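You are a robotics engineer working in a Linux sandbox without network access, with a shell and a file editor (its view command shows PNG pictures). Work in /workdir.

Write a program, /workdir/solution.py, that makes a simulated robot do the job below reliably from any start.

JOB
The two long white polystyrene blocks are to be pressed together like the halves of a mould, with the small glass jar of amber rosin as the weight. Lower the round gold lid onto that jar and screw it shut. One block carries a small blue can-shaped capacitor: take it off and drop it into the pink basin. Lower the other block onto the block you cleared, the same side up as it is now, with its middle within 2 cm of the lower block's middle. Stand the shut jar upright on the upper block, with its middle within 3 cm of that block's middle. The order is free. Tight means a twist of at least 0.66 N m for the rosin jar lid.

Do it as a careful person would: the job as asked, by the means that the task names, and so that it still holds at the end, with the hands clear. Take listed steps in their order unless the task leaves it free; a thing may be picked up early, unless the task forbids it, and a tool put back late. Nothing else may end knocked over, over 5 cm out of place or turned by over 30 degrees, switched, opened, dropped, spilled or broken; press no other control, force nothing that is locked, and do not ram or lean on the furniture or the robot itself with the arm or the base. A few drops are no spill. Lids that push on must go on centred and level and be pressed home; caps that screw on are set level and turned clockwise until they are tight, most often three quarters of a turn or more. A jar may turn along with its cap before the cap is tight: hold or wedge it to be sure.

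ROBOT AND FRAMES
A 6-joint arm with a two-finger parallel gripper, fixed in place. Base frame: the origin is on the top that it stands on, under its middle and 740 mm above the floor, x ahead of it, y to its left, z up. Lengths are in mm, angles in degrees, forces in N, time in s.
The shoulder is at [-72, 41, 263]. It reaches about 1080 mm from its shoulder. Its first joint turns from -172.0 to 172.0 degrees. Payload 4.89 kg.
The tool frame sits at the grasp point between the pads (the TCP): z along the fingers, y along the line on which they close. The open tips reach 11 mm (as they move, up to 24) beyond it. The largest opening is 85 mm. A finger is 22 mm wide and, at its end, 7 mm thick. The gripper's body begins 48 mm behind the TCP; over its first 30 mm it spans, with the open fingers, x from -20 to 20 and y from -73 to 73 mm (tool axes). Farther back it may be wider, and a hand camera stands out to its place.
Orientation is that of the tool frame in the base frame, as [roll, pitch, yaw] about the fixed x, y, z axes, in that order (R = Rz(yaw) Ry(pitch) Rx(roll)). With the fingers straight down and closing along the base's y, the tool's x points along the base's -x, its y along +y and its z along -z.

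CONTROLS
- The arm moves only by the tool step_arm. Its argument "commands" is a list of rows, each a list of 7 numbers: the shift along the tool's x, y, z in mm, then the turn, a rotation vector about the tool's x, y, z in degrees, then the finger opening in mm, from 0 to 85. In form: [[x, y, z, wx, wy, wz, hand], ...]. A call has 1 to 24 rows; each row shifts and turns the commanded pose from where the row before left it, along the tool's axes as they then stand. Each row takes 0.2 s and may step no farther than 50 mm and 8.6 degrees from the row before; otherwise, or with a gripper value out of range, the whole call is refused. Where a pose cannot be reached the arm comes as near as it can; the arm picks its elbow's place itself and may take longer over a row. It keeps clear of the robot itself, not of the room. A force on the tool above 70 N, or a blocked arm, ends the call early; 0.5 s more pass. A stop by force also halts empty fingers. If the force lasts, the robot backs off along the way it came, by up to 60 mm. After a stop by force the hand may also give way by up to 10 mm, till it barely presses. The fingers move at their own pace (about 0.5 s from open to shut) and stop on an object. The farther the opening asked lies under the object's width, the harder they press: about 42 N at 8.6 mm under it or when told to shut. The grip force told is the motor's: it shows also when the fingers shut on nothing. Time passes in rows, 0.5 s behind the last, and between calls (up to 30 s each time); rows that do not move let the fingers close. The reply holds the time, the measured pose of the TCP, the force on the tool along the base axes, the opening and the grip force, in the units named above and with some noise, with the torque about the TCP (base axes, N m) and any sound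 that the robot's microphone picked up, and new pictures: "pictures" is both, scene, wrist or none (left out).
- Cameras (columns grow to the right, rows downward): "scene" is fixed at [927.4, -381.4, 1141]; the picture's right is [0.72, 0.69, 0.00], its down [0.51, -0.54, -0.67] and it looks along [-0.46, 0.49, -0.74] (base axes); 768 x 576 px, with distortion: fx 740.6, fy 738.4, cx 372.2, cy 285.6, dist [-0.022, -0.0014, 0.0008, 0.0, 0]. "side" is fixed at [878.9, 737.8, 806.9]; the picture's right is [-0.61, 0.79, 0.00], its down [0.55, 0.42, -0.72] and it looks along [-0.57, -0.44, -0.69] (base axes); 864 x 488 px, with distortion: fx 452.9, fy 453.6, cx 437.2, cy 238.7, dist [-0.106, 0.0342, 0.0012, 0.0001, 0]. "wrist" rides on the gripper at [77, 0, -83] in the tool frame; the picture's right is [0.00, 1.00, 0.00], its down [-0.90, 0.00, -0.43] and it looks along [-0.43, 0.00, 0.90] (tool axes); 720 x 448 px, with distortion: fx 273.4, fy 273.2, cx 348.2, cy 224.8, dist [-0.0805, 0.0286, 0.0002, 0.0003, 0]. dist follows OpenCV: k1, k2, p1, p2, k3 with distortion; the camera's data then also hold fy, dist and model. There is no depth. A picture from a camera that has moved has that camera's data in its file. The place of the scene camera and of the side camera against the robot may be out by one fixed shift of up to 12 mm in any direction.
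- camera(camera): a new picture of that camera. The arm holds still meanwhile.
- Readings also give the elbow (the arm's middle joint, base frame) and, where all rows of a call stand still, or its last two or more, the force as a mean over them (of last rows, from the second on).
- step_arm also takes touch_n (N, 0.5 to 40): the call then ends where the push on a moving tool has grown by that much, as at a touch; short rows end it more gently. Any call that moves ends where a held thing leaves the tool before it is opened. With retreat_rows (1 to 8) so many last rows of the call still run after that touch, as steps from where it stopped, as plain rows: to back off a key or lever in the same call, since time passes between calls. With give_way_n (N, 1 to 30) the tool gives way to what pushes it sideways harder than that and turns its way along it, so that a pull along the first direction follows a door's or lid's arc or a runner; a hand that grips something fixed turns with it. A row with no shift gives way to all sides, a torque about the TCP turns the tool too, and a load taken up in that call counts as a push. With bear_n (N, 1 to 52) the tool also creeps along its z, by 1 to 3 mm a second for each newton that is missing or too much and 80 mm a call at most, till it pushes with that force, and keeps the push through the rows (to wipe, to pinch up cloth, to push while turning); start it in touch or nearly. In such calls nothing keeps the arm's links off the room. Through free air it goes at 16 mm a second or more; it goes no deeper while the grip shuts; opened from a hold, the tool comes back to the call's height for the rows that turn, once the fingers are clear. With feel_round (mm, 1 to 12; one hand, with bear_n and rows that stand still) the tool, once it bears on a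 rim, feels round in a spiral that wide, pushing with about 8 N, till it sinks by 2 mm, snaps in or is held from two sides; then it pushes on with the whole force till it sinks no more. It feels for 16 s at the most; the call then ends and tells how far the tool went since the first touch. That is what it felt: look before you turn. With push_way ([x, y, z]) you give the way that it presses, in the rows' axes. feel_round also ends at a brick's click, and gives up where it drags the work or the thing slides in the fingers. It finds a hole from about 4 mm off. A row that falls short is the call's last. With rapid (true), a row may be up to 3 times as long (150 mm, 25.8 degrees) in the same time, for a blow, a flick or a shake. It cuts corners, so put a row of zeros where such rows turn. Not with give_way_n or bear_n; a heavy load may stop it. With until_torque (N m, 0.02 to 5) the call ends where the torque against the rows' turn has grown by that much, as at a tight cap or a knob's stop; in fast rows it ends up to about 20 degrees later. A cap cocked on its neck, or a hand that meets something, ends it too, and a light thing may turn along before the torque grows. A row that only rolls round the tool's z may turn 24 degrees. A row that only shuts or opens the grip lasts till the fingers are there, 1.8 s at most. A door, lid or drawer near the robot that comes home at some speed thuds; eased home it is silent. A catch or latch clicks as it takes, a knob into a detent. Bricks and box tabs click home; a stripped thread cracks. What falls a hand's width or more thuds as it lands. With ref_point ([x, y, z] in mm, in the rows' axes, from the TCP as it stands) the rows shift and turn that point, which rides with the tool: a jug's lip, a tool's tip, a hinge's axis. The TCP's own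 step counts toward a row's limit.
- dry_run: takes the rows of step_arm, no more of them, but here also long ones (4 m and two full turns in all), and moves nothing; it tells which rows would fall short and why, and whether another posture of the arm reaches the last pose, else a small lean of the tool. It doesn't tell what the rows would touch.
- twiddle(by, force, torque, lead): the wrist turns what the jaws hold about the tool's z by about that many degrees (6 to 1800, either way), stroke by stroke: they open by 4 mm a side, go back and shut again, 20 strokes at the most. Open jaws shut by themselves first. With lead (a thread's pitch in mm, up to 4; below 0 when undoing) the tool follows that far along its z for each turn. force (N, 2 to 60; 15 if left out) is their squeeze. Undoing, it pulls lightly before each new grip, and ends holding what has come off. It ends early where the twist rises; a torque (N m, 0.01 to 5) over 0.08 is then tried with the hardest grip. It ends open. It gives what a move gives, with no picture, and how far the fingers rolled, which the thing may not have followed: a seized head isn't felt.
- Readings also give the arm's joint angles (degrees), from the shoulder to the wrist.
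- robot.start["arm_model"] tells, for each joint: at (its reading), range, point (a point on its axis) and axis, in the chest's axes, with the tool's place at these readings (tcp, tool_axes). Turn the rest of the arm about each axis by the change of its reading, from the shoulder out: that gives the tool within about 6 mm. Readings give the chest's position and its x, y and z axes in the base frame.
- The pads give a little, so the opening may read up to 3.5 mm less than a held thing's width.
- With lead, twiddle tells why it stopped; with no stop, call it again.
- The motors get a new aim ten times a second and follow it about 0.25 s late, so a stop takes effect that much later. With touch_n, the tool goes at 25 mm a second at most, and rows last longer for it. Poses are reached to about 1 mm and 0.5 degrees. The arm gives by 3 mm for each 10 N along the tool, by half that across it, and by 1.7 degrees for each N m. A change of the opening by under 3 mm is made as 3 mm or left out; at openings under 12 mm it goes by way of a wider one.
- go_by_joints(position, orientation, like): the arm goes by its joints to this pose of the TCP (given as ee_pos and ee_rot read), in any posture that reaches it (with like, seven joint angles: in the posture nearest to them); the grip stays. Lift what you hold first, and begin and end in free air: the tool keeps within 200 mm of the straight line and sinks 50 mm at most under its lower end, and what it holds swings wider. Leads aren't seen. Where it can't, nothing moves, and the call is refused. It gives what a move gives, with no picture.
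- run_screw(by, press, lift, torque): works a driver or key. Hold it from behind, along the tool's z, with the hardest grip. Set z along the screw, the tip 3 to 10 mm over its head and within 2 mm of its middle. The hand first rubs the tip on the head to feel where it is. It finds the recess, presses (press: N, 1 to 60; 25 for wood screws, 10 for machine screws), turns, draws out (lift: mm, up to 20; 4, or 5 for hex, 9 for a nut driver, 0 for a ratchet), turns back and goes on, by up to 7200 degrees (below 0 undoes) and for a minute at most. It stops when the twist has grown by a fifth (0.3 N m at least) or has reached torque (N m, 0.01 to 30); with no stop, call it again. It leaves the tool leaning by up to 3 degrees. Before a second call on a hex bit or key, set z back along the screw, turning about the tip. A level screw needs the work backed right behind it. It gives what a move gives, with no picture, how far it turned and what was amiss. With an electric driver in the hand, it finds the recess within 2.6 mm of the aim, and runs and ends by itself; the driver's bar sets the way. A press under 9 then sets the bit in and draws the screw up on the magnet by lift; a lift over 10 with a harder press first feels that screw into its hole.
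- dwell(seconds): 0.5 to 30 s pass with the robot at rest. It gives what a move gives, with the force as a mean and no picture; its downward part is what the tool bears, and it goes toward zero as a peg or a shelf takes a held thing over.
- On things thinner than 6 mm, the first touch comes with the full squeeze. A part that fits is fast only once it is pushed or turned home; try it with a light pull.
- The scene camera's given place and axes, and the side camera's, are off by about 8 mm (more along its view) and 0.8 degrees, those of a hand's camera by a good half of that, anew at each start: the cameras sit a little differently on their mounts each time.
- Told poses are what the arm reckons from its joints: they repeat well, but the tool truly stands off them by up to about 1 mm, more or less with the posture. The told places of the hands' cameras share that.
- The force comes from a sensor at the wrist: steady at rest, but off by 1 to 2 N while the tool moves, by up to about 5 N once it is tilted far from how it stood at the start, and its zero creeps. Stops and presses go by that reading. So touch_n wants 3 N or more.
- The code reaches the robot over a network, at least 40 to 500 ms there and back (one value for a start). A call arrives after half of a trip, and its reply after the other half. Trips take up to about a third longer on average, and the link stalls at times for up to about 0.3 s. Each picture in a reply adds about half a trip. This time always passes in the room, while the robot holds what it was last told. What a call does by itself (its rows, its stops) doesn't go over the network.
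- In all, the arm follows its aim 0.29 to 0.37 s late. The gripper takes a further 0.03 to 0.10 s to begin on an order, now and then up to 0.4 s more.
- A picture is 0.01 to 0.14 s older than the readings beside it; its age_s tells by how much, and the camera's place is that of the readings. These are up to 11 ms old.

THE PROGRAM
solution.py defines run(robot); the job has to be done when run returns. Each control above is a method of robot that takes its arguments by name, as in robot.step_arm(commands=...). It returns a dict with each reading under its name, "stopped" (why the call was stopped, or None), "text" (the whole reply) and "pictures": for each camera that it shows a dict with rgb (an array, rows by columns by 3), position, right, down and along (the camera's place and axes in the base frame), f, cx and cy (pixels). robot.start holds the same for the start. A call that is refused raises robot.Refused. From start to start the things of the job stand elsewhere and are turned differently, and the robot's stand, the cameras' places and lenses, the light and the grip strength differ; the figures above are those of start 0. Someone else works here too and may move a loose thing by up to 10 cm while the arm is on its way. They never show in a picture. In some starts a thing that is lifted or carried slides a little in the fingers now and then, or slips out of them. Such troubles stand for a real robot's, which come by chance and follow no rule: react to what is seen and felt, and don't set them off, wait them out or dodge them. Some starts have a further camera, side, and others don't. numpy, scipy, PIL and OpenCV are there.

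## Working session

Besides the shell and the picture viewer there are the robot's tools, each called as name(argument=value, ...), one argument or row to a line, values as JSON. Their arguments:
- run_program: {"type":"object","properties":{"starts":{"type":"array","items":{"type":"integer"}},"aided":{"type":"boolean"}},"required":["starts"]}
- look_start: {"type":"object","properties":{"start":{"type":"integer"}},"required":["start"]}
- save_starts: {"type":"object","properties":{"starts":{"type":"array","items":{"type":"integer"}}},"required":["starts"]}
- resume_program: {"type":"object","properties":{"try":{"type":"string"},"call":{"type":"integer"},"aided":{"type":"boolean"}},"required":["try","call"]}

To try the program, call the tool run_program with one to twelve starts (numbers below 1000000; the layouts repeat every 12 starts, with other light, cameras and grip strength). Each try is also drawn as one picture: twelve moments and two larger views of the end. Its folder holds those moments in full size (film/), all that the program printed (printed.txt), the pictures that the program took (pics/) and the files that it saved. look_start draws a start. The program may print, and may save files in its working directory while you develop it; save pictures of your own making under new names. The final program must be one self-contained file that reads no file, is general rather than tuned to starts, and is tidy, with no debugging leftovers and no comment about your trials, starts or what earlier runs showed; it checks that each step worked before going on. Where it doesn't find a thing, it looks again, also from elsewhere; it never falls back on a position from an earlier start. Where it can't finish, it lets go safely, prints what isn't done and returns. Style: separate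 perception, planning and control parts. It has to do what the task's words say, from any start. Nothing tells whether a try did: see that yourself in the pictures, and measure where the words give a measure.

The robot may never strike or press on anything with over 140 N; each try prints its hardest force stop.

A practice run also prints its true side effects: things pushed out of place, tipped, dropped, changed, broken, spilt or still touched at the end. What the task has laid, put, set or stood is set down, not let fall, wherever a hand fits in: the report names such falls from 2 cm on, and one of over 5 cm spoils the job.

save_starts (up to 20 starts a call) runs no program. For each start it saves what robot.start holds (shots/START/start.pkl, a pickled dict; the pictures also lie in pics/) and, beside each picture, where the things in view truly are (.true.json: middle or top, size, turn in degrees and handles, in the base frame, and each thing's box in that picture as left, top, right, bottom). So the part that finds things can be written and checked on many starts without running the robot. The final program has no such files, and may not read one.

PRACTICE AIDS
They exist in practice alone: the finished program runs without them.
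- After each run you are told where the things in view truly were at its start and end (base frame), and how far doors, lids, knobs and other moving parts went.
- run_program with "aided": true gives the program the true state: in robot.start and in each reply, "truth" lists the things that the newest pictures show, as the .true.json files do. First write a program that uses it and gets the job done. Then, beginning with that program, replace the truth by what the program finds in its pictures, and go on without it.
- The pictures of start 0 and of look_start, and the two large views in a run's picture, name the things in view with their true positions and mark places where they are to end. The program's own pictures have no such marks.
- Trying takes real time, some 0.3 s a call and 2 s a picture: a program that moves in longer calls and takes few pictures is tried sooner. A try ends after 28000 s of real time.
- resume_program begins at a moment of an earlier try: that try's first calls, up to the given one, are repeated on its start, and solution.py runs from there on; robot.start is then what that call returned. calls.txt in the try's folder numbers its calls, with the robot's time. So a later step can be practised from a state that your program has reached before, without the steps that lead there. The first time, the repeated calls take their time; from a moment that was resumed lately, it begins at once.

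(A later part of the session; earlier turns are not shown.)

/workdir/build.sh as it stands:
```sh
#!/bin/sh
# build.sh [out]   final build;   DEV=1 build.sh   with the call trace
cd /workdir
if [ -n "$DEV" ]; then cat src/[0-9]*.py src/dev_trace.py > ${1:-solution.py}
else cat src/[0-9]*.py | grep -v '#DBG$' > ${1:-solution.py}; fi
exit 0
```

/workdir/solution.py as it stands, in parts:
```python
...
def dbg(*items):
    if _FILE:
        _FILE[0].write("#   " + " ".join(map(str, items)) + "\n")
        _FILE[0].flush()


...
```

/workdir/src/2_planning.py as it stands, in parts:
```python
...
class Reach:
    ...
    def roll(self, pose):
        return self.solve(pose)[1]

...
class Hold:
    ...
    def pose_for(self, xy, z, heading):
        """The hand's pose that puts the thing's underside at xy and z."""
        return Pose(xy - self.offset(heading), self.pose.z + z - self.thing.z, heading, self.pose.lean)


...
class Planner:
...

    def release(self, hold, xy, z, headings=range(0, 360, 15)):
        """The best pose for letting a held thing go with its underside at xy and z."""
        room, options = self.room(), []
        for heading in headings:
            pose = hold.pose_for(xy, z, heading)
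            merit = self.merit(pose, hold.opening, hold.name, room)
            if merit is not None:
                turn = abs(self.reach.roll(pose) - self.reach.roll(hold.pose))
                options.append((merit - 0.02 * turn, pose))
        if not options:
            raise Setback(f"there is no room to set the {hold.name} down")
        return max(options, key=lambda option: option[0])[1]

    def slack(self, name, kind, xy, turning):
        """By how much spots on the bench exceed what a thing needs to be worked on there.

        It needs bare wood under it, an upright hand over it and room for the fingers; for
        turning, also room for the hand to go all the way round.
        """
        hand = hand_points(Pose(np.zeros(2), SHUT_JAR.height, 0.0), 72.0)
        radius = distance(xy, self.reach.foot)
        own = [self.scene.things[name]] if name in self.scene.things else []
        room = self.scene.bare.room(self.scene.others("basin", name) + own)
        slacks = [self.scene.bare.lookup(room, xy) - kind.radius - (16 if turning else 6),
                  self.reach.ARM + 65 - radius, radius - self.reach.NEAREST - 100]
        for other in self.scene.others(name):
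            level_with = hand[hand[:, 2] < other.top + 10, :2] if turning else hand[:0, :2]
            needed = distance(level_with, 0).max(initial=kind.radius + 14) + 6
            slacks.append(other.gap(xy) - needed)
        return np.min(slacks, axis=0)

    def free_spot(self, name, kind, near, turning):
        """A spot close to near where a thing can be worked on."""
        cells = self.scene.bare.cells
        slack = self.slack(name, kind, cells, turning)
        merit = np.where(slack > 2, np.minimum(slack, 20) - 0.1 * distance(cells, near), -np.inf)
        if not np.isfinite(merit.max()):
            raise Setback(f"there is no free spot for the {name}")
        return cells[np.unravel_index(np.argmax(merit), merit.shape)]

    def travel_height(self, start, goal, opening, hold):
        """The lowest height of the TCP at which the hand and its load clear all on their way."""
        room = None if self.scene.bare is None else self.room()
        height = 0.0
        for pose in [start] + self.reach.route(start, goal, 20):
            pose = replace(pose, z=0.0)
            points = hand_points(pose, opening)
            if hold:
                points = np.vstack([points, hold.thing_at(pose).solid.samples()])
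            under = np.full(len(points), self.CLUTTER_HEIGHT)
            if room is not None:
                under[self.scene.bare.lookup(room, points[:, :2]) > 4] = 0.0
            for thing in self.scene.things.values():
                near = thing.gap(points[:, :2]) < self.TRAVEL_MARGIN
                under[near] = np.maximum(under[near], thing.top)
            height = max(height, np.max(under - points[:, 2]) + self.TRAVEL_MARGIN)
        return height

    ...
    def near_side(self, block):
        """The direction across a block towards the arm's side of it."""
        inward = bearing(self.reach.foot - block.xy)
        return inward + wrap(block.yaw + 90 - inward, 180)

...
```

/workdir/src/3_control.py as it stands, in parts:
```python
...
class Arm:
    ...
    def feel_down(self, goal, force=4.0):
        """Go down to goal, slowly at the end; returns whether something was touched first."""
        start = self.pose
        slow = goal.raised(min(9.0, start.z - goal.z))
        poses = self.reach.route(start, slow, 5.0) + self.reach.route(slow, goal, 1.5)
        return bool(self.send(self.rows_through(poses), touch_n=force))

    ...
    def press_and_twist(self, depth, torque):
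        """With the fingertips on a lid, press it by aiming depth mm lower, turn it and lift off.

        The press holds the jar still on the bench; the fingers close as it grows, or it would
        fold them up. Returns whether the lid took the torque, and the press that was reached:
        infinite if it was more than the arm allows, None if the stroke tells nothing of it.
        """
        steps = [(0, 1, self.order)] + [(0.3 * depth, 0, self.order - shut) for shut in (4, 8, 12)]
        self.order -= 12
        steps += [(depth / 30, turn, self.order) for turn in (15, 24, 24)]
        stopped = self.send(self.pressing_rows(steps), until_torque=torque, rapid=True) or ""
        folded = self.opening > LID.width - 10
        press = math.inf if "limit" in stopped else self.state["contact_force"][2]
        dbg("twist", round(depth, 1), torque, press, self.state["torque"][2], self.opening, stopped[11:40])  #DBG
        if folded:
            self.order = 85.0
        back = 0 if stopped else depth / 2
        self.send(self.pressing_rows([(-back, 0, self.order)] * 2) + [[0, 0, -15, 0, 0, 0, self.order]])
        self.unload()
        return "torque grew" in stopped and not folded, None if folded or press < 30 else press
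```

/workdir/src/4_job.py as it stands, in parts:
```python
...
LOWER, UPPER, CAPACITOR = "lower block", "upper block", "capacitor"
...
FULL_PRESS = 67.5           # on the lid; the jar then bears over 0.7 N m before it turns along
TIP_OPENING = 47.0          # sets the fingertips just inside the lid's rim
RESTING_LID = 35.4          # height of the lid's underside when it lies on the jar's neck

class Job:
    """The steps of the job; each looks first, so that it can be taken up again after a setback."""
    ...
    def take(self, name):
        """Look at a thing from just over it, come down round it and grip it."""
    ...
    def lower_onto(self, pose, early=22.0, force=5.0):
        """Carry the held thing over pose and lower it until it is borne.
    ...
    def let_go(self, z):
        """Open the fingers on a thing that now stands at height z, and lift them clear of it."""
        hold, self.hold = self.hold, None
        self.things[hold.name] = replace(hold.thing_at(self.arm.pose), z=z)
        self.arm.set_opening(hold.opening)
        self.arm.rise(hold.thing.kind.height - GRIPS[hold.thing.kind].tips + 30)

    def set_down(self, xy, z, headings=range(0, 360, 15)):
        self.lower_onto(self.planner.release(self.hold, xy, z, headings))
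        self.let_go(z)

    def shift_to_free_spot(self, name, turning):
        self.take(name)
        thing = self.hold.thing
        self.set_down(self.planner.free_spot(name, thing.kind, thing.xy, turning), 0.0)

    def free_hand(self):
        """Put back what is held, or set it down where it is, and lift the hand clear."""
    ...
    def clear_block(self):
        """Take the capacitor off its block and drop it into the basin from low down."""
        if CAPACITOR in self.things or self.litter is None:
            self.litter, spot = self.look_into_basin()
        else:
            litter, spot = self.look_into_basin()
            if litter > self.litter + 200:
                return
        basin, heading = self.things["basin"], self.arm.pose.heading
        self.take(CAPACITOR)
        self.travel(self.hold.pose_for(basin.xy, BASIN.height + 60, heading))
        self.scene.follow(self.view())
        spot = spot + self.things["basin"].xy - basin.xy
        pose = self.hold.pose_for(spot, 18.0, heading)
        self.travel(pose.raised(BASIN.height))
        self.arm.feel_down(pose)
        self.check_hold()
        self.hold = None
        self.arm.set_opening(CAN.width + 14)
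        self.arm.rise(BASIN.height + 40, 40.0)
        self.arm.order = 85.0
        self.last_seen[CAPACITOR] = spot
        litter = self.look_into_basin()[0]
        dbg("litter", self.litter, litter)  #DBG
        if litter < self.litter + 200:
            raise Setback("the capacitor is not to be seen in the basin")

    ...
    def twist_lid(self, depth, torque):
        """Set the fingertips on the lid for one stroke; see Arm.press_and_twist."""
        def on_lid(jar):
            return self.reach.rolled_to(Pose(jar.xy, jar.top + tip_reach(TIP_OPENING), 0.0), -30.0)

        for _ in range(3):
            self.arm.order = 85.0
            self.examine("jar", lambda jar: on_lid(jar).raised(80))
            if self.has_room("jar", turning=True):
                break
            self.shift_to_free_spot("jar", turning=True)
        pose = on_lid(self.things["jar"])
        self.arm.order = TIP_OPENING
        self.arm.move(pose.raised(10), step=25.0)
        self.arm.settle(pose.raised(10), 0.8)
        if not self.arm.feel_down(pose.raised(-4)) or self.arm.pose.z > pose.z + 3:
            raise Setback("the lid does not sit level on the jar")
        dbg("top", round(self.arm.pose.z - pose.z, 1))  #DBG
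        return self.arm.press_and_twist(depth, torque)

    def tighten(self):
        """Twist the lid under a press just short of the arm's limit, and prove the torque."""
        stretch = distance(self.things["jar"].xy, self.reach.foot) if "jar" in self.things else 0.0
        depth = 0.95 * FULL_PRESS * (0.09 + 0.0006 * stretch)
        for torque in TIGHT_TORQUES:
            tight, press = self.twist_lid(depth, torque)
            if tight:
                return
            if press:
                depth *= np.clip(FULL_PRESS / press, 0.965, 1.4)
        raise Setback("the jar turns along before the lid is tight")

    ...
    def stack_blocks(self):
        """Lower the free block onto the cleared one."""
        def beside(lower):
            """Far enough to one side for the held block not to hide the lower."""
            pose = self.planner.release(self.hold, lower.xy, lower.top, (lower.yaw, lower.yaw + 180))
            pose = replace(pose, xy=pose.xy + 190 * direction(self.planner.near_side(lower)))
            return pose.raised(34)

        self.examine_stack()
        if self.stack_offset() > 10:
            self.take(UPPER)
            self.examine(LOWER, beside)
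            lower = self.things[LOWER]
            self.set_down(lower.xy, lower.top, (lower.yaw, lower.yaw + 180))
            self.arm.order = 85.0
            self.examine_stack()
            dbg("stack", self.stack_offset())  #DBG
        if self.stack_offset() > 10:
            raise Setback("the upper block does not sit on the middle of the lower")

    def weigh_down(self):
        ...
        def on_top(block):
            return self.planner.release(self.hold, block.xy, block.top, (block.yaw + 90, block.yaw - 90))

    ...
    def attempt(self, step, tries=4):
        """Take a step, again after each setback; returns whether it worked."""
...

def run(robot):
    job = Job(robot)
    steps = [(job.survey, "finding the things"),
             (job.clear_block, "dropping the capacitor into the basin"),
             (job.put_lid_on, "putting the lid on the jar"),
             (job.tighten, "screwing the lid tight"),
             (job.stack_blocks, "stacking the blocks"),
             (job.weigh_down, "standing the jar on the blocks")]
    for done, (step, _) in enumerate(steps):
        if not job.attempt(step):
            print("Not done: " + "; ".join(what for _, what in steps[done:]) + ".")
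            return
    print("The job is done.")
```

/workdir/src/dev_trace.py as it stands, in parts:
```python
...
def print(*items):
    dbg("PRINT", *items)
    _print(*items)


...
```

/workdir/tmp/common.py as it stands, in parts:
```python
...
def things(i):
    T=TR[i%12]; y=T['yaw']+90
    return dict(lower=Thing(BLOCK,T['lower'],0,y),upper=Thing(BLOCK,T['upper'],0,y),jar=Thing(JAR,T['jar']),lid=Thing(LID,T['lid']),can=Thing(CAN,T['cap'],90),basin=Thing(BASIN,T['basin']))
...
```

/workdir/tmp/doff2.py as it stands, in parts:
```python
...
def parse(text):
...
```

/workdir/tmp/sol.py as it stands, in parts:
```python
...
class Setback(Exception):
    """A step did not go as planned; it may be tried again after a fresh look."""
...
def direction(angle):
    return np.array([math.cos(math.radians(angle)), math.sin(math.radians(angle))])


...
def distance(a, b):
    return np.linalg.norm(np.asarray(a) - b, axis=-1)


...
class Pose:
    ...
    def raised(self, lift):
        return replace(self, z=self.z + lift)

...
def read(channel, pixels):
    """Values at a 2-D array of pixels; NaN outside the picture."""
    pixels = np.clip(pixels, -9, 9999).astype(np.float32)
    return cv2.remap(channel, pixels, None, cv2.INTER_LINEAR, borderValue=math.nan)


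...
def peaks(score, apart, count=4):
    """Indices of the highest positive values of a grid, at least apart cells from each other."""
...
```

```bash
cd /workdir && python - <<'E'
def sub(p,old,new):
    s=open(p).read()
    assert s.count(old)==1,(p,old,s.count(old))
    open(p,'w').write(s.replace(old,new))
P='src/2_planning.py'; C='src/3_control.py'; J='src/4_job.py'
s=open(P).read()
sub(P,s[s.index('    def release(self'):s.index('    def slack(self')],'''    def release(self, hold, spots, z, headings=range(0, 360, 15)):
        """The best pose for letting a held thing go at height z, on the first spot that allows it."""
        room = self.room()
        for xy in spots:
            options = []
            for heading in headings:
                pose = hold.pose_for(xy, z, heading)
                merit = self.merit(pose, hold.opening, hold.name, room)
                if merit is not None:
                    turn = abs(self.reach.roll(pose) - self.reach.roll(hold.pose))
                    options.append((merit - 0.02 * turn, pose))
            if options:
                return max(options, key=lambda option: option[0])[1]
        raise Setback(f"there is no room to set the {hold.name} down")

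''')
s=open(P).read()
sub(P,s[s.index('    def free_spot(self'):s.index('    def travel_height')],'''    def free_spots(self, name, thing, turning):
        """Spots close to a thing where it could be worked on, the best first."""
        cells = self.scene.bare.cells
        slack = self.slack(name, thing.kind, cells, turning)
        merit = (slack > 2) * (100 + np.minimum(slack, 20) - 0.1 * distance(cells, thing.xy))
        return [cells[index] for index in peaks(merit, 4, 30)]

''')
sub(J,'''    def set_down(self, xy, z, headings=range(0, 360, 15)):
        self.lower_onto(self.planner.release(self.hold, xy, z, headings))
        self.let_go(z)

    def shift_to_free_spot(self, name, turning):
        self.take(name)
        thing = self.hold.thing
        self.set_down(self.planner.free_spot(name, thing.kind, thing.xy, turning), 0.0)
''','''    def shift_to_free_spot(self, name, turning):
        self.take(name)
        spots = self.planner.free_spots(name, self.hold.thing, turning)
        self.lower_onto(self.planner.release(self.hold, spots, 0.0))
        self.let_go(0.0)
''')
sub(J,'''        def beside(lower):
            """Far enough to one side for the held block not to hide the lower."""
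            pose = self.planner.release(self.hold, lower.xy, lower.top, (lower.yaw, lower.yaw + 180))
            pose = replace(pose, xy=pose.xy + 190 * direction(self.planner.near_side(lower)))
            return pose.raised(34)
''','''        def on_top(lower):
            return self.planner.release(self.hold, [lower.xy], lower.top, (lower.yaw, lower.yaw + 180))

        def beside(lower):
            """Far enough to one side for the held block not to hide the lower."""
            pose = on_top(lower).raised(34)
            return replace(pose, xy=pose.xy + 190 * direction(self.planner.near_side(lower)))
''')
sub(J,'''            lower = self.things[LOWER]
            self.set_down(lower.xy, lower.top, (lower.yaw, lower.yaw + 180))
''','''            self.lower_onto(on_top(self.things[LOWER]))
            self.let_go(self.things[LOWER].top)
''')
sub(J,'release(self.hold, block.xy, block.top,','release(self.hold, [block.xy], block.top,')
sub(J,'self.arm.feel_down(pose.raised(-4)) or self.arm.pose.z > pose.z + 3:','self.arm.feel_down(pose.raised(-7)) or abs(self.arm.pose.z - pose.z) > 3:')
sub(J,'np.clip(FULL_PRESS / press, 0.965, 1.4)','np.clip(FULL_PRESS / press, 0.955, 1.05)')
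sub(J,'if litter > self.litter + 200:','if litter > self.litter + CAN_AREA:')
sub(J,'if litter < self.litter + 200:','if litter < self.litter + CAN_AREA:')
sub(J,'''RESTING_LID =''','''CAN_AREA = 120.0            # the least that the capacitor covers in the basin, in square mm
RESTING_LID =''')
sub(J,'tries=4','tries=6')
s=open(J).read()
sub(J,s[s.index('def run(robot)'):],'''def run(robot):
    job = Job(robot)
    steps = [(job.survey, "finding the things", []),
             (job.clear_block, "dropping the capacitor into the basin", [job.survey]),
             (job.put_lid_on, "putting the lid on the jar", [job.survey]),
             (job.tighten, "proving the lid tight", [job.put_lid_on]),
             (job.stack_blocks, "stacking the blocks", [job.clear_block]),
             (job.weigh_down, "standing the jar on the blocks", [job.put_lid_on, job.stack_blocks])]
    done = []
    for step, _, needs in steps:
        if all(need in done for need in needs) and job.attempt(step):
            done.append(step)
    left = [what for step, what, _ in steps if step not in done]
    print("Not done: " + "; ".join(left) + "." if left else "The job is done.")
''')
sub(C,'''        return "torque grew" in stopped and not folded, None if folded or press < 30 else press''',
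'''        telling = "limit" in stopped or not stopped and self.state["torque"][2] > 0.25
        return "torque grew" in stopped and not folded, press if telling else None''')
E
grep -n "telling" -B14 -A3 src/3_control.py
```

```text
140-        infinite if it was more than the arm allows, None if the stroke tells nothing of it.
141-        """
142-        steps = [(0, 1, self.order)] + [(0.3 * depth, 0, self.order - shut) for shut in (4, 8, 12)]
143-        self.order -= 12
144-        steps += [(depth / 30, turn, self.order) for turn in (15, 24, 24)]
145-        stopped = self.send(self.pressing_rows(steps), until_torque=torque, rapid=True) or ""
146-        folded = self.opening > LID.width - 10
147-        press = math.inf if "limit" in stopped else self.state["contact_force"][2]
148-        dbg("twist", round(depth, 1), torque, press, self.state["torque"][2], self.opening, stopped[11:40])  #DBG
149-        if folded:
150-            self.order = 85.0
151-        back = 0 if stopped else depth / 2
152-        self.send(self.pressing_rows([(-back, 0, self.order)] * 2) + [[0, 0, -15, 0, 0, 0, self.order]])
153-        self.unload()
154:        telling = "limit" in stopped or not stopped and self.state["torque"][2] > 0.25
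155:        return "torque grew" in stopped and not folded, press if telling else None
156-
157-
```

```bash
cd /workdir && python - <<'E'
def sub(p,old,new):
    s=open(p).read()
    assert s.count(old)==1,(p,old,s.count(old))
    open(p,'w').write(s.replace(old,new))
C='src/3_control.py'
sub(C,'''        press = math.inf if "limit" in stopped else self.state["contact_force"][2]
        dbg("twist", round(depth, 1), torque, press, self.state["torque"][2], self.opening, stopped[11:40])  #DBG
''','''        press = None
        if "limit" in stopped:
            press = math.inf
        elif not stopped and self.state["torque"][2] > 0.25:
            press = self.state["contact_force"][2]
        dbg("twist", round(depth, 1), torque, "inf" if "limit" in stopped else self.state["contact_force"][2], self.state["torque"][2], self.opening, stopped[11:40])  #DBG
''')
sub(C,'''        telling = "limit" in stopped or not stopped and self.state["torque"][2] > 0.25
        return "torque grew" in stopped and not folded, press if telling else None''','''        return "torque grew" in stopped and not folded, press''')
E
cat > tmp/ed.py <<'E'
def sub(p,old,new):
    s=open(p).read()
    assert s.count(old)==1,(p,old,s.count(old))
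    open(p,'w').write(s.replace(old,new))
def span(p,a,b):
    s=open(p).read(); i=s.index(a); return s[i:s.index(b,i)]
H,V,P,C,J=('/workdir/src/'+n for n in('0_head.py','1_perception.py','2_planning.py','3_control.py','4_job.py'))
E
DEV=1 ./build.sh && python -c "import ast;ast.parse(open('solution.py').read())" && python -m pyflakes solution.py 2>&1 | head
```

```text
python3.13: No module named pyflakes
```

run_program(
  starts=[125,127,132,133,134,135,136,137,138,139,140,141],
  aided=true,
)

```text
start 125: the program ran to its end; ended at 507 s after 224 calls; force stops 0; side effects: none; picture: runs/036_start125/film.png
truly, at the start (base frame, mm): rosin jar middle [786.0, 93.0, 21.0], turned 1.0 degrees; dead capacitor middle [670.0, 0.0, 108.0], turned 180.0 degrees; scrap basin middle [410.0, -295.0, 52.0], turned 180.0 degrees; polystyrene packing block middle [460.0, 4.0, 45.0], turned -180.0 degrees; polystyrene packing block middle [670.0, 0.0, 45.0], turned -180.0 degrees
truly, at the end (base frame, mm): rosin jar middle [791.0, 87.0, 21.0], turned -178.0 degrees; dead capacitor middle [375.0, -286.0, 22.0], turned 62.0 degrees; scrap basin middle [410.0, -295.0, 52.0], turned 180.0 degrees; polystyrene packing block middle [668.0, 0.0, 135.0], turned 180.0 degrees; polystyrene packing block middle [670.0, 0.0, 45.0], turned -180.0 degrees; rosin jar lid middle [791.0, 87.0, 39.0], turned 14.0 degrees; memory stick middle [668.0, -165.0, 35.0], turned 180.0 degrees; usb hub middle [640.0, -165.0, 9.0], turned 180.0 degrees
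truly, parts that move: enter key slides from 0 (shut) to 1 (open) mm: -0 at the start, -0 to -0 on the way, -0 at the end; up arrow key slides from 0 (shut) to 1 (open) mm: -0 at the start, -0 to -0 on the way, -0 at the end; slash key slides from 0 (shut) to 1 (open) mm: -0 at the start, -0 to -0 on the way, -0 at the end; close bracket key slides from 0 (shut) to 1 (open) mm: -0 at the start, -0 to -0 on the way, -0 at the end; equals key slides from 0 (shut) to 1 (open) mm: -0 at the start, -0 to -0 on the way, -0 at the end; lamp switch slides from 0 (shut) to 12 (open) mm: 12 at the start, 12 to 12 on the way, 12 at the end; forward arrow key slides from 0 (shut) to 1 (open) mm: -0 at the start, -0 to -0 on the way, -0 at the end; quote key slides from 0 (shut) to 1 (open) mm: -0 at the start, -0 to -0 on the way, -0 at the end
weigh_down: the jar could not be seen clearly
weigh_down: the jar could not be seen clearly
weigh_down: the jar could not be seen clearly
weigh_down: the jar could not be seen clearly
weigh_down: the jar could not be seen clearly
weigh_down: the jar could not be seen clearly
Not done: standing the jar on the blocks.

start 127: the program ran to its end; ended at 1001 s after 518 calls; force stops 0; side effects: none; picture: runs/036_start127/film.png
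truly, at the start (base frame, mm): rosin jar middle [590.0, -715.0, 21.0], turned 136.0 degrees; dead capacitor middle [544.0, -544.0, 108.0], turned 135.0 degrees; scrap basin middle [152.0, -569.0, 52.0], turned 135.0 degrees; polystyrene packing block middle [301.0, -234.0, 45.0], turned 135.0 degrees; polystyrene packing block middle [544.0, -544.0, 45.0], turned 135.0 degrees; gooseneck lamp middle [-43.0, -650.0, 99.0], turned 135.0 degrees; lamp switch middle [-64.0, -566.0, 33.0], slid to 12.0 (shut 0.0, open 12.0); black wire offcut middle [165.0, -668.0, 63.0]; relay board middle [-21.0, -361.0, 10.0], turned 135.0 degrees; scrap circuit board middle [152.0, -600.0, 9.0], turned 160.0 degrees; sponge middle [124.0, -357.0, 16.0]; old heat sink middle [188.0, -554.0, 13.0], turned 120.0 degrees; battery charger switch middle [-233.0, -569.0, 17.0], slid to 0.0 (shut 0.0, open 12.0); battery charger middle [-255.0, -615.0, 31.0], turned 135.0 degrees; reel of solder wire middle [-226.0, -382.0, 13.0], turned 135.0 degrees; sound jack plug middle [81.0, -782.0, 40.0], turned 123.0 degrees
truly, at the end (base frame, mm): rosin jar middle [674.0, -556.0, 21.0], turned -163.0 degrees; dead capacitor middle [135.0, -538.0, 22.0], turned 13.0 degrees; scrap basin middle [152.0, -569.0, 52.0], turned 135.0 degrees; polystyrene packing block middle [545.0, -544.0, 135.0], turned 134.0 degrees; polystyrene packing block middle [545.0, -544.0, 45.0], turned 135.0 degrees; memory stick middle [426.0, -660.0, 35.0], turned 135.0 degrees; rosin jar lid middle [674.0, -556.0, 40.0], turned -123.0 degrees; usb hub middle [407.0, -640.0, 9.0], turned 135.0 degrees
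truly, parts that move: lamp switch slides from 0 (shut) to 12 (open) mm: 12 at the start, 12 to 12 on the way, 12 at the end; battery charger switch slides from 0 (shut) to 12 (open) mm: 0 at the start, 0 to 0 on the way, 0 at the end; enter key slides from 0 (shut) to 1 (open) mm: -0 at the start, -0 to -0 on the way, -0 at the end; up arrow key slides from 0 (shut) to 1 (open) mm: -0 at the start, -0 to -0 on the way, -0 at the end; slash key slides from 0 (shut) to 1 (open) mm: -0 at the start, -0 to -0 on the way, -0 at the end; close bracket key slides from 0 (shut) to 1 (open) mm: -0 at the start, -0 to -0 on the way, -0 at the end; equals key slides from 0 (shut) to 1 (open) mm: -0 at the start, -0 to -0 on the way, -0 at the end; forward arrow key slides from 0 (shut) to 1 (open) mm: -0 at the start, -0 to -0 on the way, -0 at the end
put_lid_on: the jar is not where it was
put_lid_on: the jar is nowhere to be seen
put_lid_on: the jar is nowhere to be seen
put_lid_on: the jar could not be seen clearly
put_lid_on: the jar could not be seen clearly
put_lid_on: the jar is nowhere to be seen
Not done: putting the lid on the jar; proving the lid tight; standing the jar on the blocks.

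start 132: the program ran to its end; ended at 252 s after 137 calls; force stops 0; side effects: none; picture: runs/036_start132/film.png
truly, at the start (base frame, mm): rosin jar middle [448.0, 497.0, 21.0], turned -136.0 degrees; dead capacitor middle [403.0, 403.0, 108.0], turned -135.0 degrees; scrap basin middle [428.0, 11.0, 52.0], turned -135.0 degrees; polystyrene packing block middle [242.0, 265.0, 45.0], turned -135.0 degrees; polystyrene packing block middle [403.0, 403.0, 45.0], turned -135.0 degrees; black wire offcut middle [526.0, 24.0, 63.0]; old heat sink middle [413.0, 47.0, 13.0], turned -150.0 degrees; scrap circuit board middle [459.0, 11.0, 9.0], turned -110.0 degrees; hub cable middle [532.0, 85.0, 7.0]; screen cable middle [585.0, 74.0, 7.0]; touch screen cable middle [594.0, 59.0, 11.0]; sound jack plug middle [641.0, -60.0, 40.0], turned -147.0 degrees; screen power plug middle [633.0, -69.0, 28.0], turned -147.0 degrees; memory stick middle [518.0, 285.0, 35.0], turned -135.0 degrees; keyboard receiver plug middle [659.0, -50.0, 36.0], turned -147.0 degrees; hub usb plug middle [653.0, -41.0, 28.0], turned -147.0 degrees
truly, at the end (base frame, mm): rosin jar middle [403.0, 402.0, 200.0], turned 120.0 degrees; dead capacitor middle [396.0, -5.0, 22.0], turned 107.0 degrees; scrap basin middle [428.0, 11.0, 52.0], turned -135.0 degrees; polystyrene packing block middle [402.0, 404.0, 135.0], turned -135.0 degrees; polystyrene packing block middle [403.0, 403.0, 45.0], turned -135.0 degrees; rosin jar lid middle [403.0, 402.0, 219.0], turned 126.0 degrees; memory stick middle [518.0, 285.0, 35.0], turned -135.0 degrees; usb hub middle [498.0, 265.0, 9.0], turned -135.0 degrees
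truly, parts that move: up arrow key slides from 0 (shut) to 1 (open) mm: -0 at the start, -0 to -0 on the way, -0 at the end; slash key slides from 0 (shut) to 1 (open) mm: -0 at the start, -0 to -0 on the way, -0 at the end; close bracket key slides from 0 (shut) to 1 (open) mm: -0 at the start, -0 to -0 on the way, -0 at the end; equals key slides from 0 (shut) to 1 (open) mm: -0 at the start, -0 to -0 on the way, -0 at the end; forward arrow key slides from 0 (shut) to 1 (open) mm: -0 at the start, -0 to -0 on the way, -0 at the end; enter key slides from 0 (shut) to 1 (open) mm: -0 at the start, -0 to -0 on the way, -0 at the end; quote key slides from 0 (shut) to 1 (open) mm: -0 at the start, -0 to -0 on the way, -0 at the end; open bracket key slides from 0 (shut) to 1 (open) mm: -0 at the start, -0 to -0 on the way, -0 at the end
The job is done.

start 133: the program ran to its end; ended at 306 s after 164 calls; force stops 0; side effects: none; picture: runs/036_start133/film.png
truly, at the start (base frame, mm): rosin jar middle [197.0, 737.0, 21.0], turned 1.0 degrees; dead capacitor middle [0.0, 670.0, 108.0], turned -90.0 degrees; scrap basin middle [295.0, 410.0, 52.0], turned -90.0 degrees; polystyrene packing block middle [0.0, 410.0, 45.0], turned -90.0 degrees; polystyrene packing block middle [0.0, 670.0, 45.0], turned -90.0 degrees; black wire offcut middle [355.0, 489.0, 63.0]; old heat sink middle [259.0, 425.0, 13.0], turned -105.0 degrees; scrap circuit board middle [317.0, 432.0, 9.0], turned -65.0 degrees; hub cable middle [316.0, 536.0, 7.0]; screen cable middle [362.0, 566.0, 7.0]; touch screen cable middle [379.0, 562.0, 11.0]; sound jack plug middle [496.0, 510.0, 40.0], turned -102.0 degrees; memory stick middle [165.0, 668.0, 35.0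], turned -90.0 degrees; screen power plug middle [496.0, 498.0, 28.0], turned -102.0 degrees; keyboard receiver plug middle [502.0, 530.0, 36.0], turned -102.0 degrees; usb hub middle [165.0, 640.0, 9.0], turned -90.0 degrees
truly, at the end (base frame, mm): rosin jar middle [-1.0, 671.0, 200.0], turned -159.0 degrees; dead capacitor middle [283.0, 378.0, 22.0], turned 138.0 degrees; scrap basin middle [295.0, 410.0, 52.0], turned -90.0 degrees; polystyrene packing block middle [0.0, 670.0, 135.0], turned -91.0 degrees; polystyrene packing block middle [0.0, 670.0, 45.0], turned -90.0 degrees; rosin jar lid middle [-1.0, 671.0, 219.0], turned 114.0 degrees; memory stick middle [165.0, 668.0, 35.0], turned -90.0 degrees; usb hub middle [165.0, 640.0, 9.0], turned -90.0 degrees
truly, parts that move: enter key slides from 0 (shut) to 1 (open) mm: -0 at the start, -0 to -0 on the way, -0 at the end; up arrow key slides from 0 (shut) to 1 (open) mm: -0 at the start, -0 to -0 on the way, -0 at the end; slash key slides from 0 (shut) to 1 (open) mm: -0 at the start, -0 to -0 on the way, -0 at the end; close bracket key slides from 0 (shut) to 1 (open) mm: -0 at the start, -0 to -0 on the way, -0 at the end; equals key slides from 0 (shut) to 1 (open) mm: -0 at the start, -0 to -0 on the way, -0 at the end; lamp switch slides from 0 (shut) to 12 (open) mm: 12 at the start, 12 to 12 on the way, 12 at the end; mute key slides from 0 (shut) to 1 (open) mm: -0 at the start, -0 to -0 on the way, -0 at the end; copy key slides from 0 (shut) to 1 (open) mm: -0 at the start, -0 to -0 on the way, -0 at the end
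The job is done.

start 134: the program ran to its end; ended at 305 s after 160 calls; force stops 0; side effects: none; picture: runs/036_start134/film.png
truly, at the start (base frame, mm): rosin jar middle [960.0, 105.0, 21.0], turned -90.0 degrees; dead capacitor middle [770.0, 0.0, 108.0], turned 180.0 degrees; scrap basin middle [510.0, -295.0, 52.0], turned 180.0 degrees; polystyrene packing block middle [419.0, 35.0, 45.0], turned -180.0 degrees; polystyrene packing block middle [770.0, 0.0, 45.0], turned -180.0 degrees; black wire offcut middle [589.0, -355.0, 63.0]; old heat sink middle [525.0, -259.0, 13.0], turned 165.0 degrees; scrap circuit board middle [532.0, -317.0, 9.0], turned -155.0 degrees; hub cable middle [636.0, -316.0, 7.0]; touch screen cable middle [662.0, -379.0, 11.0]; screen cable middle [666.0, -362.0, 7.0]; sound jack plug middle [610.0, -496.0, 40.0], turned 168.0 degrees; screen power plug middle [599.0, -496.0, 28.0], turned 168.0 degrees; keyboard receiver plug middle [631.0, -502.0, 36.0], turned 168.0 degrees; gooseneck lamp middle [430.0, -490.0, 99.0], turned 180.0 degrees; memory stick middle [768.0, -165.0, 35.0], turned 180.0 degrees
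truly, at the end (base frame, mm): rosin jar middle [772.0, 1.0, 200.0], turned -45.0 degrees; dead capacitor middle [478.0, -284.0, 22.0], turned 59.0 degrees; scrap basin middle [510.0, -295.0, 52.0], turned 180.0 degrees; polystyrene packing block middle [772.0, 0.0, 135.0], turned 180.0 degrees; polystyrene packing block middle [770.0, 0.0, 45.0], turned 180.0 degrees; rosin jar lid middle [772.0, 1.0, 219.0], turned 24.0 degrees; memory stick middle [768.0, -165.0, 35.0], turned 180.0 degrees; usb hub middle [740.0, -165.0, 9.0], turned 180.0 degrees
truly, parts that move: enter key slides from 0 (shut) to 1 (open) mm: -0 at the start, -0 to -0 on the way, -0 at the end; up arrow key slides from 0 (shut) to 1 (open) mm: -0 at the start, -0 to -0 on the way, -0 at the end; slash key slides from 0 (shut) to 1 (open) mm: -0 at the start, -0 to -0 on the way, -0 at the end; close bracket key slides from 0 (shut) to 1 (open) mm: -0 at the start, -0 to -0 on the way, -0 at the end; equals key slides from 0 (shut) to 1 (open) mm: -0 at the start, -0 to -0 on the way, -0 at the end; forward arrow key slides from 0 (shut) to 1 (open) mm: -0 at the start, -0 to -0 on the way, -0 at the end; lamp switch slides from 0 (shut) to 12 (open) mm: 12 at the start, 12 to 12 on the way, 12 at the end; quote key slides from 0 (shut) to 1 (open) mm: -0 at the start, -0 to -0 on the way, -0 at the end
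put_lid_on: the fingers did not get round the jar
The job is done.

start 135: the program ran to its end; ended at 468 s after 217 calls; force stops 0; side effects: none; picture: runs/036_start135/film.png
truly, at the start (base frame, mm): rosin jar middle [421.0, 481.0, 21.0], turned -50.0 degrees; dead capacitor middle [368.0, 368.0, 108.0], turned -135.0 degrees; scrap basin middle [392.0, -24.0, 52.0], turned -135.0 degrees; polystyrene packing block middle [263.0, 287.0, 45.0], turned -135.0 degrees; polystyrene packing block middle [368.0, 368.0, 45.0], turned -135.0 degrees
truly, at the end (base frame, mm): rosin jar middle [424.0, 487.0, 21.0], turned -156.0 degrees; dead capacitor middle [360.0, -39.0, 22.0], turned 106.0 degrees; scrap basin middle [392.0, -24.0, 52.0], turned -135.0 degrees; polystyrene packing block middle [367.0, 368.0, 135.0], turned -135.0 degrees; polystyrene packing block middle [368.0, 368.0, 45.0], turned -135.0 degrees; rosin jar lid middle [424.0, 487.0, 39.0], turned 128.0 degrees; memory stick middle [483.0, 250.0, 35.0], turned -135.0 degrees; usb hub middle [463.0, 230.0, 9.0], turned -135.0 degrees; reversing camera lead middle [747.0, 347.0, 4.0]
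truly, parts that move: slash key slides from 0 (shut) to 1 (open) mm: -0 at the start, -0 to -0 on the way, -0 at the end; close bracket key slides from 0 (shut) to 1 (open) mm: -0 at the start, -0 to -0 on the way, -0 at the end; enter key slides from 0 (shut) to 1 (open) mm: -0 at the start, -0 to -0 on the way, -0 at the end; equals key slides from 0 (shut) to 1 (open) mm: -0 at the start, -0 to -0 on the way, -0 at the end; forward arrow key slides from 0 (shut) to 1 (open) mm: -0 at the start, -0 to -0 on the way, -0 at the end; up arrow key slides from 0 (shut) to 1 (open) mm: -0 at the start, -0 to -0 on the way, -0 at the end; lamp switch slides from 0 (shut) to 12 (open) mm: 12 at the start, 12 to 12 on the way, 12 at the end; quote key slides from 0 (shut) to 1 (open) mm: -0 at the start, -0 to -0 on the way, -0 at the end
weigh_down: the jar could not be seen clearly
weigh_down: the jar could not be seen clearly
weigh_down: the jar could not be seen clearly
weigh_down: the jar could not be seen clearly
weigh_down: the jar could not be seen clearly
weigh_down: the jar could not be seen clearly
Not done: standing the jar on the blocks.

start 136: the program ran to its end; ended at 270 s after 159 calls; force stops 0; side effects: none; picture: runs/036_start136/film.png
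truly, at the start (base frame, mm): rosin jar middle [469.0, 532.0, 21.0], turned -53.0 degrees; dead capacitor middle [368.0, 368.0, 108.0], turned -135.0 degrees; scrap basin middle [392.0, -24.0, 52.0], turned -135.0 degrees; polystyrene packing block middle [276.0, 286.0, 45.0], turned -135.0 degrees; polystyrene packing block middle [368.0, 368.0, 45.0], turned -135.0 degrees; black wire offcut middle [491.0, -11.0, 63.0]; sound jack plug middle [605.0, -96.0, 40.0], turned -147.0 degrees; touch screen usb plug middle [636.0, -65.0, 34.0], turned -147.0 degrees; keyboard receiver plug middle [624.0, -86.0, 36.0], turned -147.0 degrees; screen plug middle [663.0, -48.0, 30.0], turned -147.0 degrees; hub usb plug middle [618.0, -77.0, 28.0], turned -147.0 degrees; screen power plug middle [597.0, -104.0, 28.0], turned -147.0 degrees; touch screen cable middle [559.0, 23.0, 11.0]; flat box of solder wire middle [632.0, -62.0, 9.0], turned -154.0 degrees; screen cable middle [550.0, 38.0, 7.0]; processor fan middle [751.0, -105.0, 50.0], turned to -0.0 degrees (shut 0.0, open 360.0)
truly, at the end (base frame, mm): rosin jar middle [368.0, 368.0, 200.0], turned -87.0 degrees; dead capacitor middle [360.0, -42.0, 22.0], turned 107.0 degrees; scrap basin middle [392.0, -24.0, 52.0], turned -135.0 degrees; polystyrene packing block middle [368.0, 369.0, 135.0], turned -135.0 degrees; polystyrene packing block middle [368.0, 368.0, 45.0], turned -135.0 degrees; rosin jar lid middle [368.0, 368.0, 219.0], turned -156.0 degrees; memory stick middle [483.0, 250.0, 35.0], turned -135.0 degrees; usb hub middle [463.0, 230.0, 9.0], turned -135.0 degrees
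truly, parts that move: processor fan turns from 0 (shut) to 360 (open) degrees: -0 at the start, -0 to -0 on the way, -0 at the end; equals key slides from 0 (shut) to 1 (open) mm: -0 at the start, -0 to -0 on the way, -0 at the end; close bracket key slides from 0 (shut) to 1 (open) mm: -0 at the start, -0 to -0 on the way, -0 at the end; slash key slides from 0 (shut) to 1 (open) mm: -0 at the start, -0 to -0 on the way, -0 at the end; up arrow key slides from 0 (shut) to 1 (open) mm: -0 at the start, -0 to -0 on the way, -0 at the end; enter key slides from 0 (shut) to 1 (open) mm: -0 at the start, -0 to -0 on the way, -0 at the end; lamp switch slides from 0 (shut) to 12 (open) mm: 12 at the start, 12 to 12 on the way, 12 at the end; forward arrow key slides from 0 (shut) to 1 (open) mm: -0 at the start, -0 to -0 on the way, -0 at the end
The job is done.

start 137: the program ran to its end; ended at 546 s after 211 calls; force stops 0; side effects: none; picture: runs/036_start137/film.png
truly, at the start (base frame, mm): rosin jar middle [786.0, 93.0, 21.0], turned 1.0 degrees; dead capacitor middle [670.0, 0.0, 108.0], turned 180.0 degrees; scrap basin middle [410.0, -295.0, 52.0], turned 180.0 degrees; polystyrene packing block middle [460.0, 4.0, 45.0], turned -180.0 degrees; polystyrene packing block middle [670.0, 0.0, 45.0], turned -180.0 degrees; black wire offcut middle [489.0, -355.0, 63.0]; gooseneck lamp middle [330.0, -490.0, 99.0], turned 180.0 degrees; lamp switch middle [255.0, -445.0, 33.0], slid to 12.0 (shut 0.0, open 12.0); scrap circuit board middle [432.0, -317.0, 9.0], turned -155.0 degrees; sound jack plug middle [510.0, -496.0, 40.0], turned 168.0 degrees; old heat sink middle [425.0, -259.0, 13.0], turned 165.0 degrees; screen power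 plug middle [499.0, -496.0, 28.0], turned 168.0 degrees; keyboard receiver plug middle [531.0, -502.0, 36.0], turned 168.0 degrees; hub usb plug middle [533.0, -491.0, 28.0], turned 168.0 degrees; hub cable middle [536.0, -316.0, 7.0]; touch screen usb plug middle [554.0, -496.0, 34.0], turned 168.0 degrees
truly, at the end (base frame, mm): rosin jar middle [789.0, 92.0, 21.0], turned -14.0 degrees; dead capacitor middle [378.0, -285.0, 22.0], turned 61.0 degrees; scrap basin middle [410.0, -295.0, 52.0], turned 180.0 degrees; polystyrene packing block middle [671.0, 0.0, 135.0], turned 180.0 degrees; polystyrene packing block middle [670.0, 0.0, 45.0], turned -180.0 degrees; rosin jar lid middle [789.0, 92.0, 39.0], turned 172.0 degrees; memory stick middle [668.0, -165.0, 35.0], turned 180.0 degrees; usb hub middle [640.0, -165.0, 9.0], turned 180.0 degrees
truly, parts that move: lamp switch slides from 0 (shut) to 12 (open) mm: 12 at the start, 12 to 12 on the way, 12 at the end; enter key slides from 0 (shut) to 1 (open) mm: -0 at the start, -0 to -0 on the way, -0 at the end; up arrow key slides from 0 (shut) to 1 (open) mm: -0 at the start, -0 to -0 on the way, -0 at the end; slash key slides from 0 (shut) to 1 (open) mm: -0 at the start, -0 to -0 on the way, -0 at the end; close bracket key slides from 0 (shut) to 1 (open) mm: -0 at the start, -0 to -0 on the way, -0 at the end; equals key slides from 0 (shut) to 1 (open) mm: -0 at the start, -0 to -0 on the way, -0 at the end; forward arrow key slides from 0 (shut) to 1 (open) mm: -0 at the start, -0 to -0 on the way, -0 at the end; quote key slides from 0 (shut) to 1 (open) mm: -0 at the start, -0 to -0 on the way, -0 at the end
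weigh_down: the jar could not be seen clearly
weigh_down: the jar could not be seen clearly
weigh_down: the jar could not be seen clearly
weigh_down: the jar could not be seen clearly
weigh_down: the jar could not be seen clearly
weigh_down: the jar could not be seen clearly
Not done: standing the jar on the blocks.

start 138: the program ran to its end; ended at 233 s after 107 calls; force stops 0; side effects: none; picture: runs/036_start138/film.png
truly, at the start (base frame, mm): rosin jar middle [459.0, 583.0, 21.0], turned -142.0 degrees; dead capacitor middle [403.0, 403.0, 108.0], turned -135.0 degrees; scrap basin middle [428.0, 11.0, 52.0], turned -135.0 degrees; polystyrene packing block middle [271.0, 255.0, 45.0], turned -135.0 degrees; polystyrene packing block middle [403.0, 403.0, 45.0], turned -135.0 degrees
truly, at the end (base frame, mm): rosin jar middle [402.0, 404.0, 200.0], turned 36.0 degrees; dead capacitor middle [396.0, -4.0, 22.0], turned 107.0 degrees; scrap basin middle [428.0, 11.0, 52.0], turned -135.0 degrees; polystyrene packing block middle [403.0, 404.0, 135.0], turned -136.0 degrees; polystyrene packing block middle [403.0, 403.0, 45.0], turned -135.0 degrees; rosin jar lid middle [402.0, 404.0, 219.0], turned 58.0 degrees; memory stick middle [518.0, 285.0, 35.0], turned -135.0 degrees; usb hub middle [499.0, 265.0, 9.0], turned -135.0 degrees
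truly, parts that move: up arrow key slides from 0 (shut) to 1 (open) mm: -0 at the start, -0 to -0 on the way, -0 at the end; slash key slides from 0 (shut) to 1 (open) mm: -0 at the start, -0 to -0 on the way, -0 at the end; close bracket key slides from 0 (shut) to 1 (open) mm: -0 at the start, -0 to -0 on the way, -0 at the end; enter key slides from 0 (shut) to 1 (open) mm: -0 at the start, -0 to -0 on the way, -0 at the end; equals key slides from 0 (shut) to 1 (open) mm: -0 at the start, -0 to -0 on the way, -0 at the end; lamp switch slides from 0 (shut) to 12 (open) mm: 12 at the start, 12 to 12 on the way, 12 at the end; forward arrow key slides from 0 (shut) to 1 (open) mm: -0 at the start, -0 to -0 on the way, -0 at the end; quote key slides from 0 (shut) to 1 (open) mm: -0 at the start, -0 to -0 on the way, -0 at the end
The job is done.

start 139: the program ran to its end; ended at 254 s after 138 calls; force stops 0; side effects: none; picture: runs/036_start139/film.png
truly, at the start (base frame, mm): rosin jar middle [590.0, -715.0, 21.0], turned 136.0 degrees; dead capacitor middle [544.0, -544.0, 108.0], turned 135.0 degrees; scrap basin middle [152.0, -569.0, 52.0], turned 135.0 degrees; polystyrene packing block middle [301.0, -234.0, 45.0], turned 135.0 degrees; polystyrene packing block middle [544.0, -544.0, 45.0], turned 135.0 degrees
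truly, at the end (base frame, mm): rosin jar middle [547.0, -546.0, 200.0], turned 86.0 degrees; dead capacitor middle [139.0, -539.0, 22.0], turned 16.0 degrees; scrap basin middle [152.0, -569.0, 52.0], turned 135.0 degrees; polystyrene packing block middle [546.0, -545.0, 135.0], turned 135.0 degrees; polystyrene packing block middle [544.0, -544.0, 45.0], turned 135.0 degrees; rosin jar lid middle [547.0, -546.0, 219.0], turned -152.0 degrees; memory stick middle [426.0, -660.0, 35.0], turned 135.0 degrees; usb hub middle [407.0, -640.0, 9.0], turned 135.0 degrees
truly, parts that move: up arrow key slides from 0 (shut) to 1 (open) mm: -0 at the start, -0 to -0 on the way, -0 at the end; slash key slides from 0 (shut) to 1 (open) mm: -0 at the start, -0 to -0 on the way, -0 at the end; close bracket key slides from 0 (shut) to 1 (open) mm: -0 at the start, -0 to -0 on the way, -0 at the end; enter key slides from 0 (shut) to 1 (open) mm: -0 at the start, -0 to -0 on the way, -0 at the end; lamp switch slides from 0 (shut) to 12 (open) mm: 12 at the start, 12 to 12 on the way, 12 at the end; equals key slides from 0 (shut) to 1 (open) mm: -0 at the start, -0 to -0 on the way, -0 at the end; forward arrow key slides from 0 (shut) to 1 (open) mm: -0 at the start, -0 to -0 on the way, -0 at the end; quote key slides from 0 (shut) to 1 (open) mm: -0 at the start, -0 to -0 on the way, -0 at the end
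The job is done.

start 140: the program ran to its end; ended at 216 s after 127 calls; force stops 0; side effects: none; picture: runs/036_start140/film.png
truly, at the start (base frame, mm): rosin jar middle [563.0, 404.0, 21.0], turned -124.0 degrees; dead capacitor middle [368.0, 368.0, 108.0], turned -135.0 degrees; scrap basin middle [392.0, -24.0, 52.0], turned -135.0 degrees; polystyrene packing block middle [269.0, 301.0, 45.0], turned -135.0 degrees; polystyrene packing block middle [368.0, 368.0, 45.0], turned -135.0 degrees; black wire offcut middle [491.0, -11.0, 63.0]; touch screen usb plug middle [637.0, -65.0, 34.0], turned -147.0 degrees; screen plug middle [663.0, -48.0, 30.0], turned -147.0 degrees; sound jack plug middle [605.0, -95.0, 40.0], turned -147.0 degrees; keyboard receiver plug middle [624.0, -86.0, 36.0], turned -147.0 degrees; touch screen cable middle [559.0, 23.0, 11.0]; hub usb plug middle [618.0, -76.0, 28.0], turned -147.0 degrees; screen cable middle [550.0, 38.0, 7.0]; touch screen middle [642.0, 160.0, 25.0], turned -139.0 degrees; screen power plug middle [597.0, -104.0, 28.0], turned -147.0 degrees; flat box of solder wire middle [632.0, -62.0, 9.0], turned -154.0 degrees
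truly, at the end (base frame, mm): rosin jar middle [368.0, 368.0, 200.0], turned 91.0 degrees; dead capacitor middle [362.0, -40.0, 22.0], turned 106.0 degrees; scrap basin middle [392.0, -24.0, 52.0], turned -135.0 degrees; polystyrene packing block middle [367.0, 369.0, 135.0], turned -135.0 degrees; polystyrene packing block middle [368.0, 368.0, 45.0], turned -135.0 degrees; rosin jar lid middle [368.0, 368.0, 219.0], turned 81.0 degrees; memory stick middle [483.0, 250.0, 35.0], turned -135.0 degrees; usb hub middle [463.0, 230.0, 9.0], turned -135.0 degrees
truly, parts that move: up arrow key slides from 0 (shut) to 1 (open) mm: -0 at the start, -0 to -0 on the way, -0 at the end; slash key slides from 0 (shut) to 1 (open) mm: -0 at the start, -0 to -0 on the way, -0 at the end; close bracket key slides from 0 (shut) to 1 (open) mm: -0 at the start, -0 to -0 on the way, -0 at the end; enter key slides from 0 (shut) to 1 (open) mm: -0 at the start, -0 to -0 on the way, -0 at the end; equals key slides from 0 (shut) to 1 (open) mm: -0 at the start, -0 to -0 on the way, -0 at the end; lamp switch slides from 0 (shut) to 12 (open) mm: 12 at the start, 12 to 12 on the way, 12 at the end; forward arrow key slides from 0 (shut) to 1 (open) mm: -0 at the start, -0 to -0 on the way, -0 at the end; quote key slides from 0 (shut) to 1 (open) mm: -0 at the start, -0 to -0 on the way, -0 at the end
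The job is done.

start 141: the program ran to its end; ended at 219 s after 111 calls; force stops 0; side effects: none; picture: runs/036_start141/film.png
truly, at the start (base frame, mm): rosin jar middle [813.0, 58.0, 21.0], turned 81.0 degrees; dead capacitor middle [570.0, 0.0, 108.0], turned 180.0 degrees; scrap basin middle [310.0, -295.0, 52.0], turned 180.0 degrees; polystyrene packing block middle [424.0, 7.0, 45.0], turned -180.0 degrees; polystyrene packing block middle [570.0, 0.0, 45.0], turned -180.0 degrees
truly, at the end (base frame, mm): rosin jar middle [569.0, 1.0, 200.0], turned -60.0 degrees; dead capacitor middle [275.0, -285.0, 22.0], turned 62.0 degrees; scrap basin middle [310.0, -295.0, 52.0], turned 180.0 degrees; polystyrene packing block middle [569.0, 1.0, 135.0], turned 179.0 degrees; polystyrene packing block middle [570.0, 0.0, 45.0], turned 180.0 degrees; rosin jar lid middle [569.0, 1.0, 219.0], turned 77.0 degrees; memory stick middle [568.0, -165.0, 35.0], turned 180.0 degrees; usb hub middle [540.0, -165.0, 9.0], turned 180.0 degrees
truly, parts that move: enter key slides from 0 (shut) to 1 (open) mm: -0 at the start, -0 to -0 on the way, -0 at the end; up arrow key slides from 0 (shut) to 1 (open) mm: -0 at the start, -0 to -0 on the way, -0 at the end; slash key slides from 0 (shut) to 1 (open) mm: -0 at the start, -0 to -0 on the way, -0 at the end; close bracket key slides from 0 (shut) to 1 (open) mm: -0 at the start, -0 to -0 on the way, -0 at the end; equals key slides from 0 (shut) to 1 (open) mm: -0 at the start, -0 to -0 on the way, -0 at the end; lamp switch slides from 0 (shut) to 12 (open) mm: 12 at the start, 12 to 12 on the way, 12 at the end; del key slides from 0 (shut) to 1 (open) mm: -0 at the start,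 -0 to -0 on the way, -0 at the end; space key slides from 0 (shut) to 1 (open) mm: -0 at the start, -0 to -0 on the way, -0 at the end
The job is done.
```

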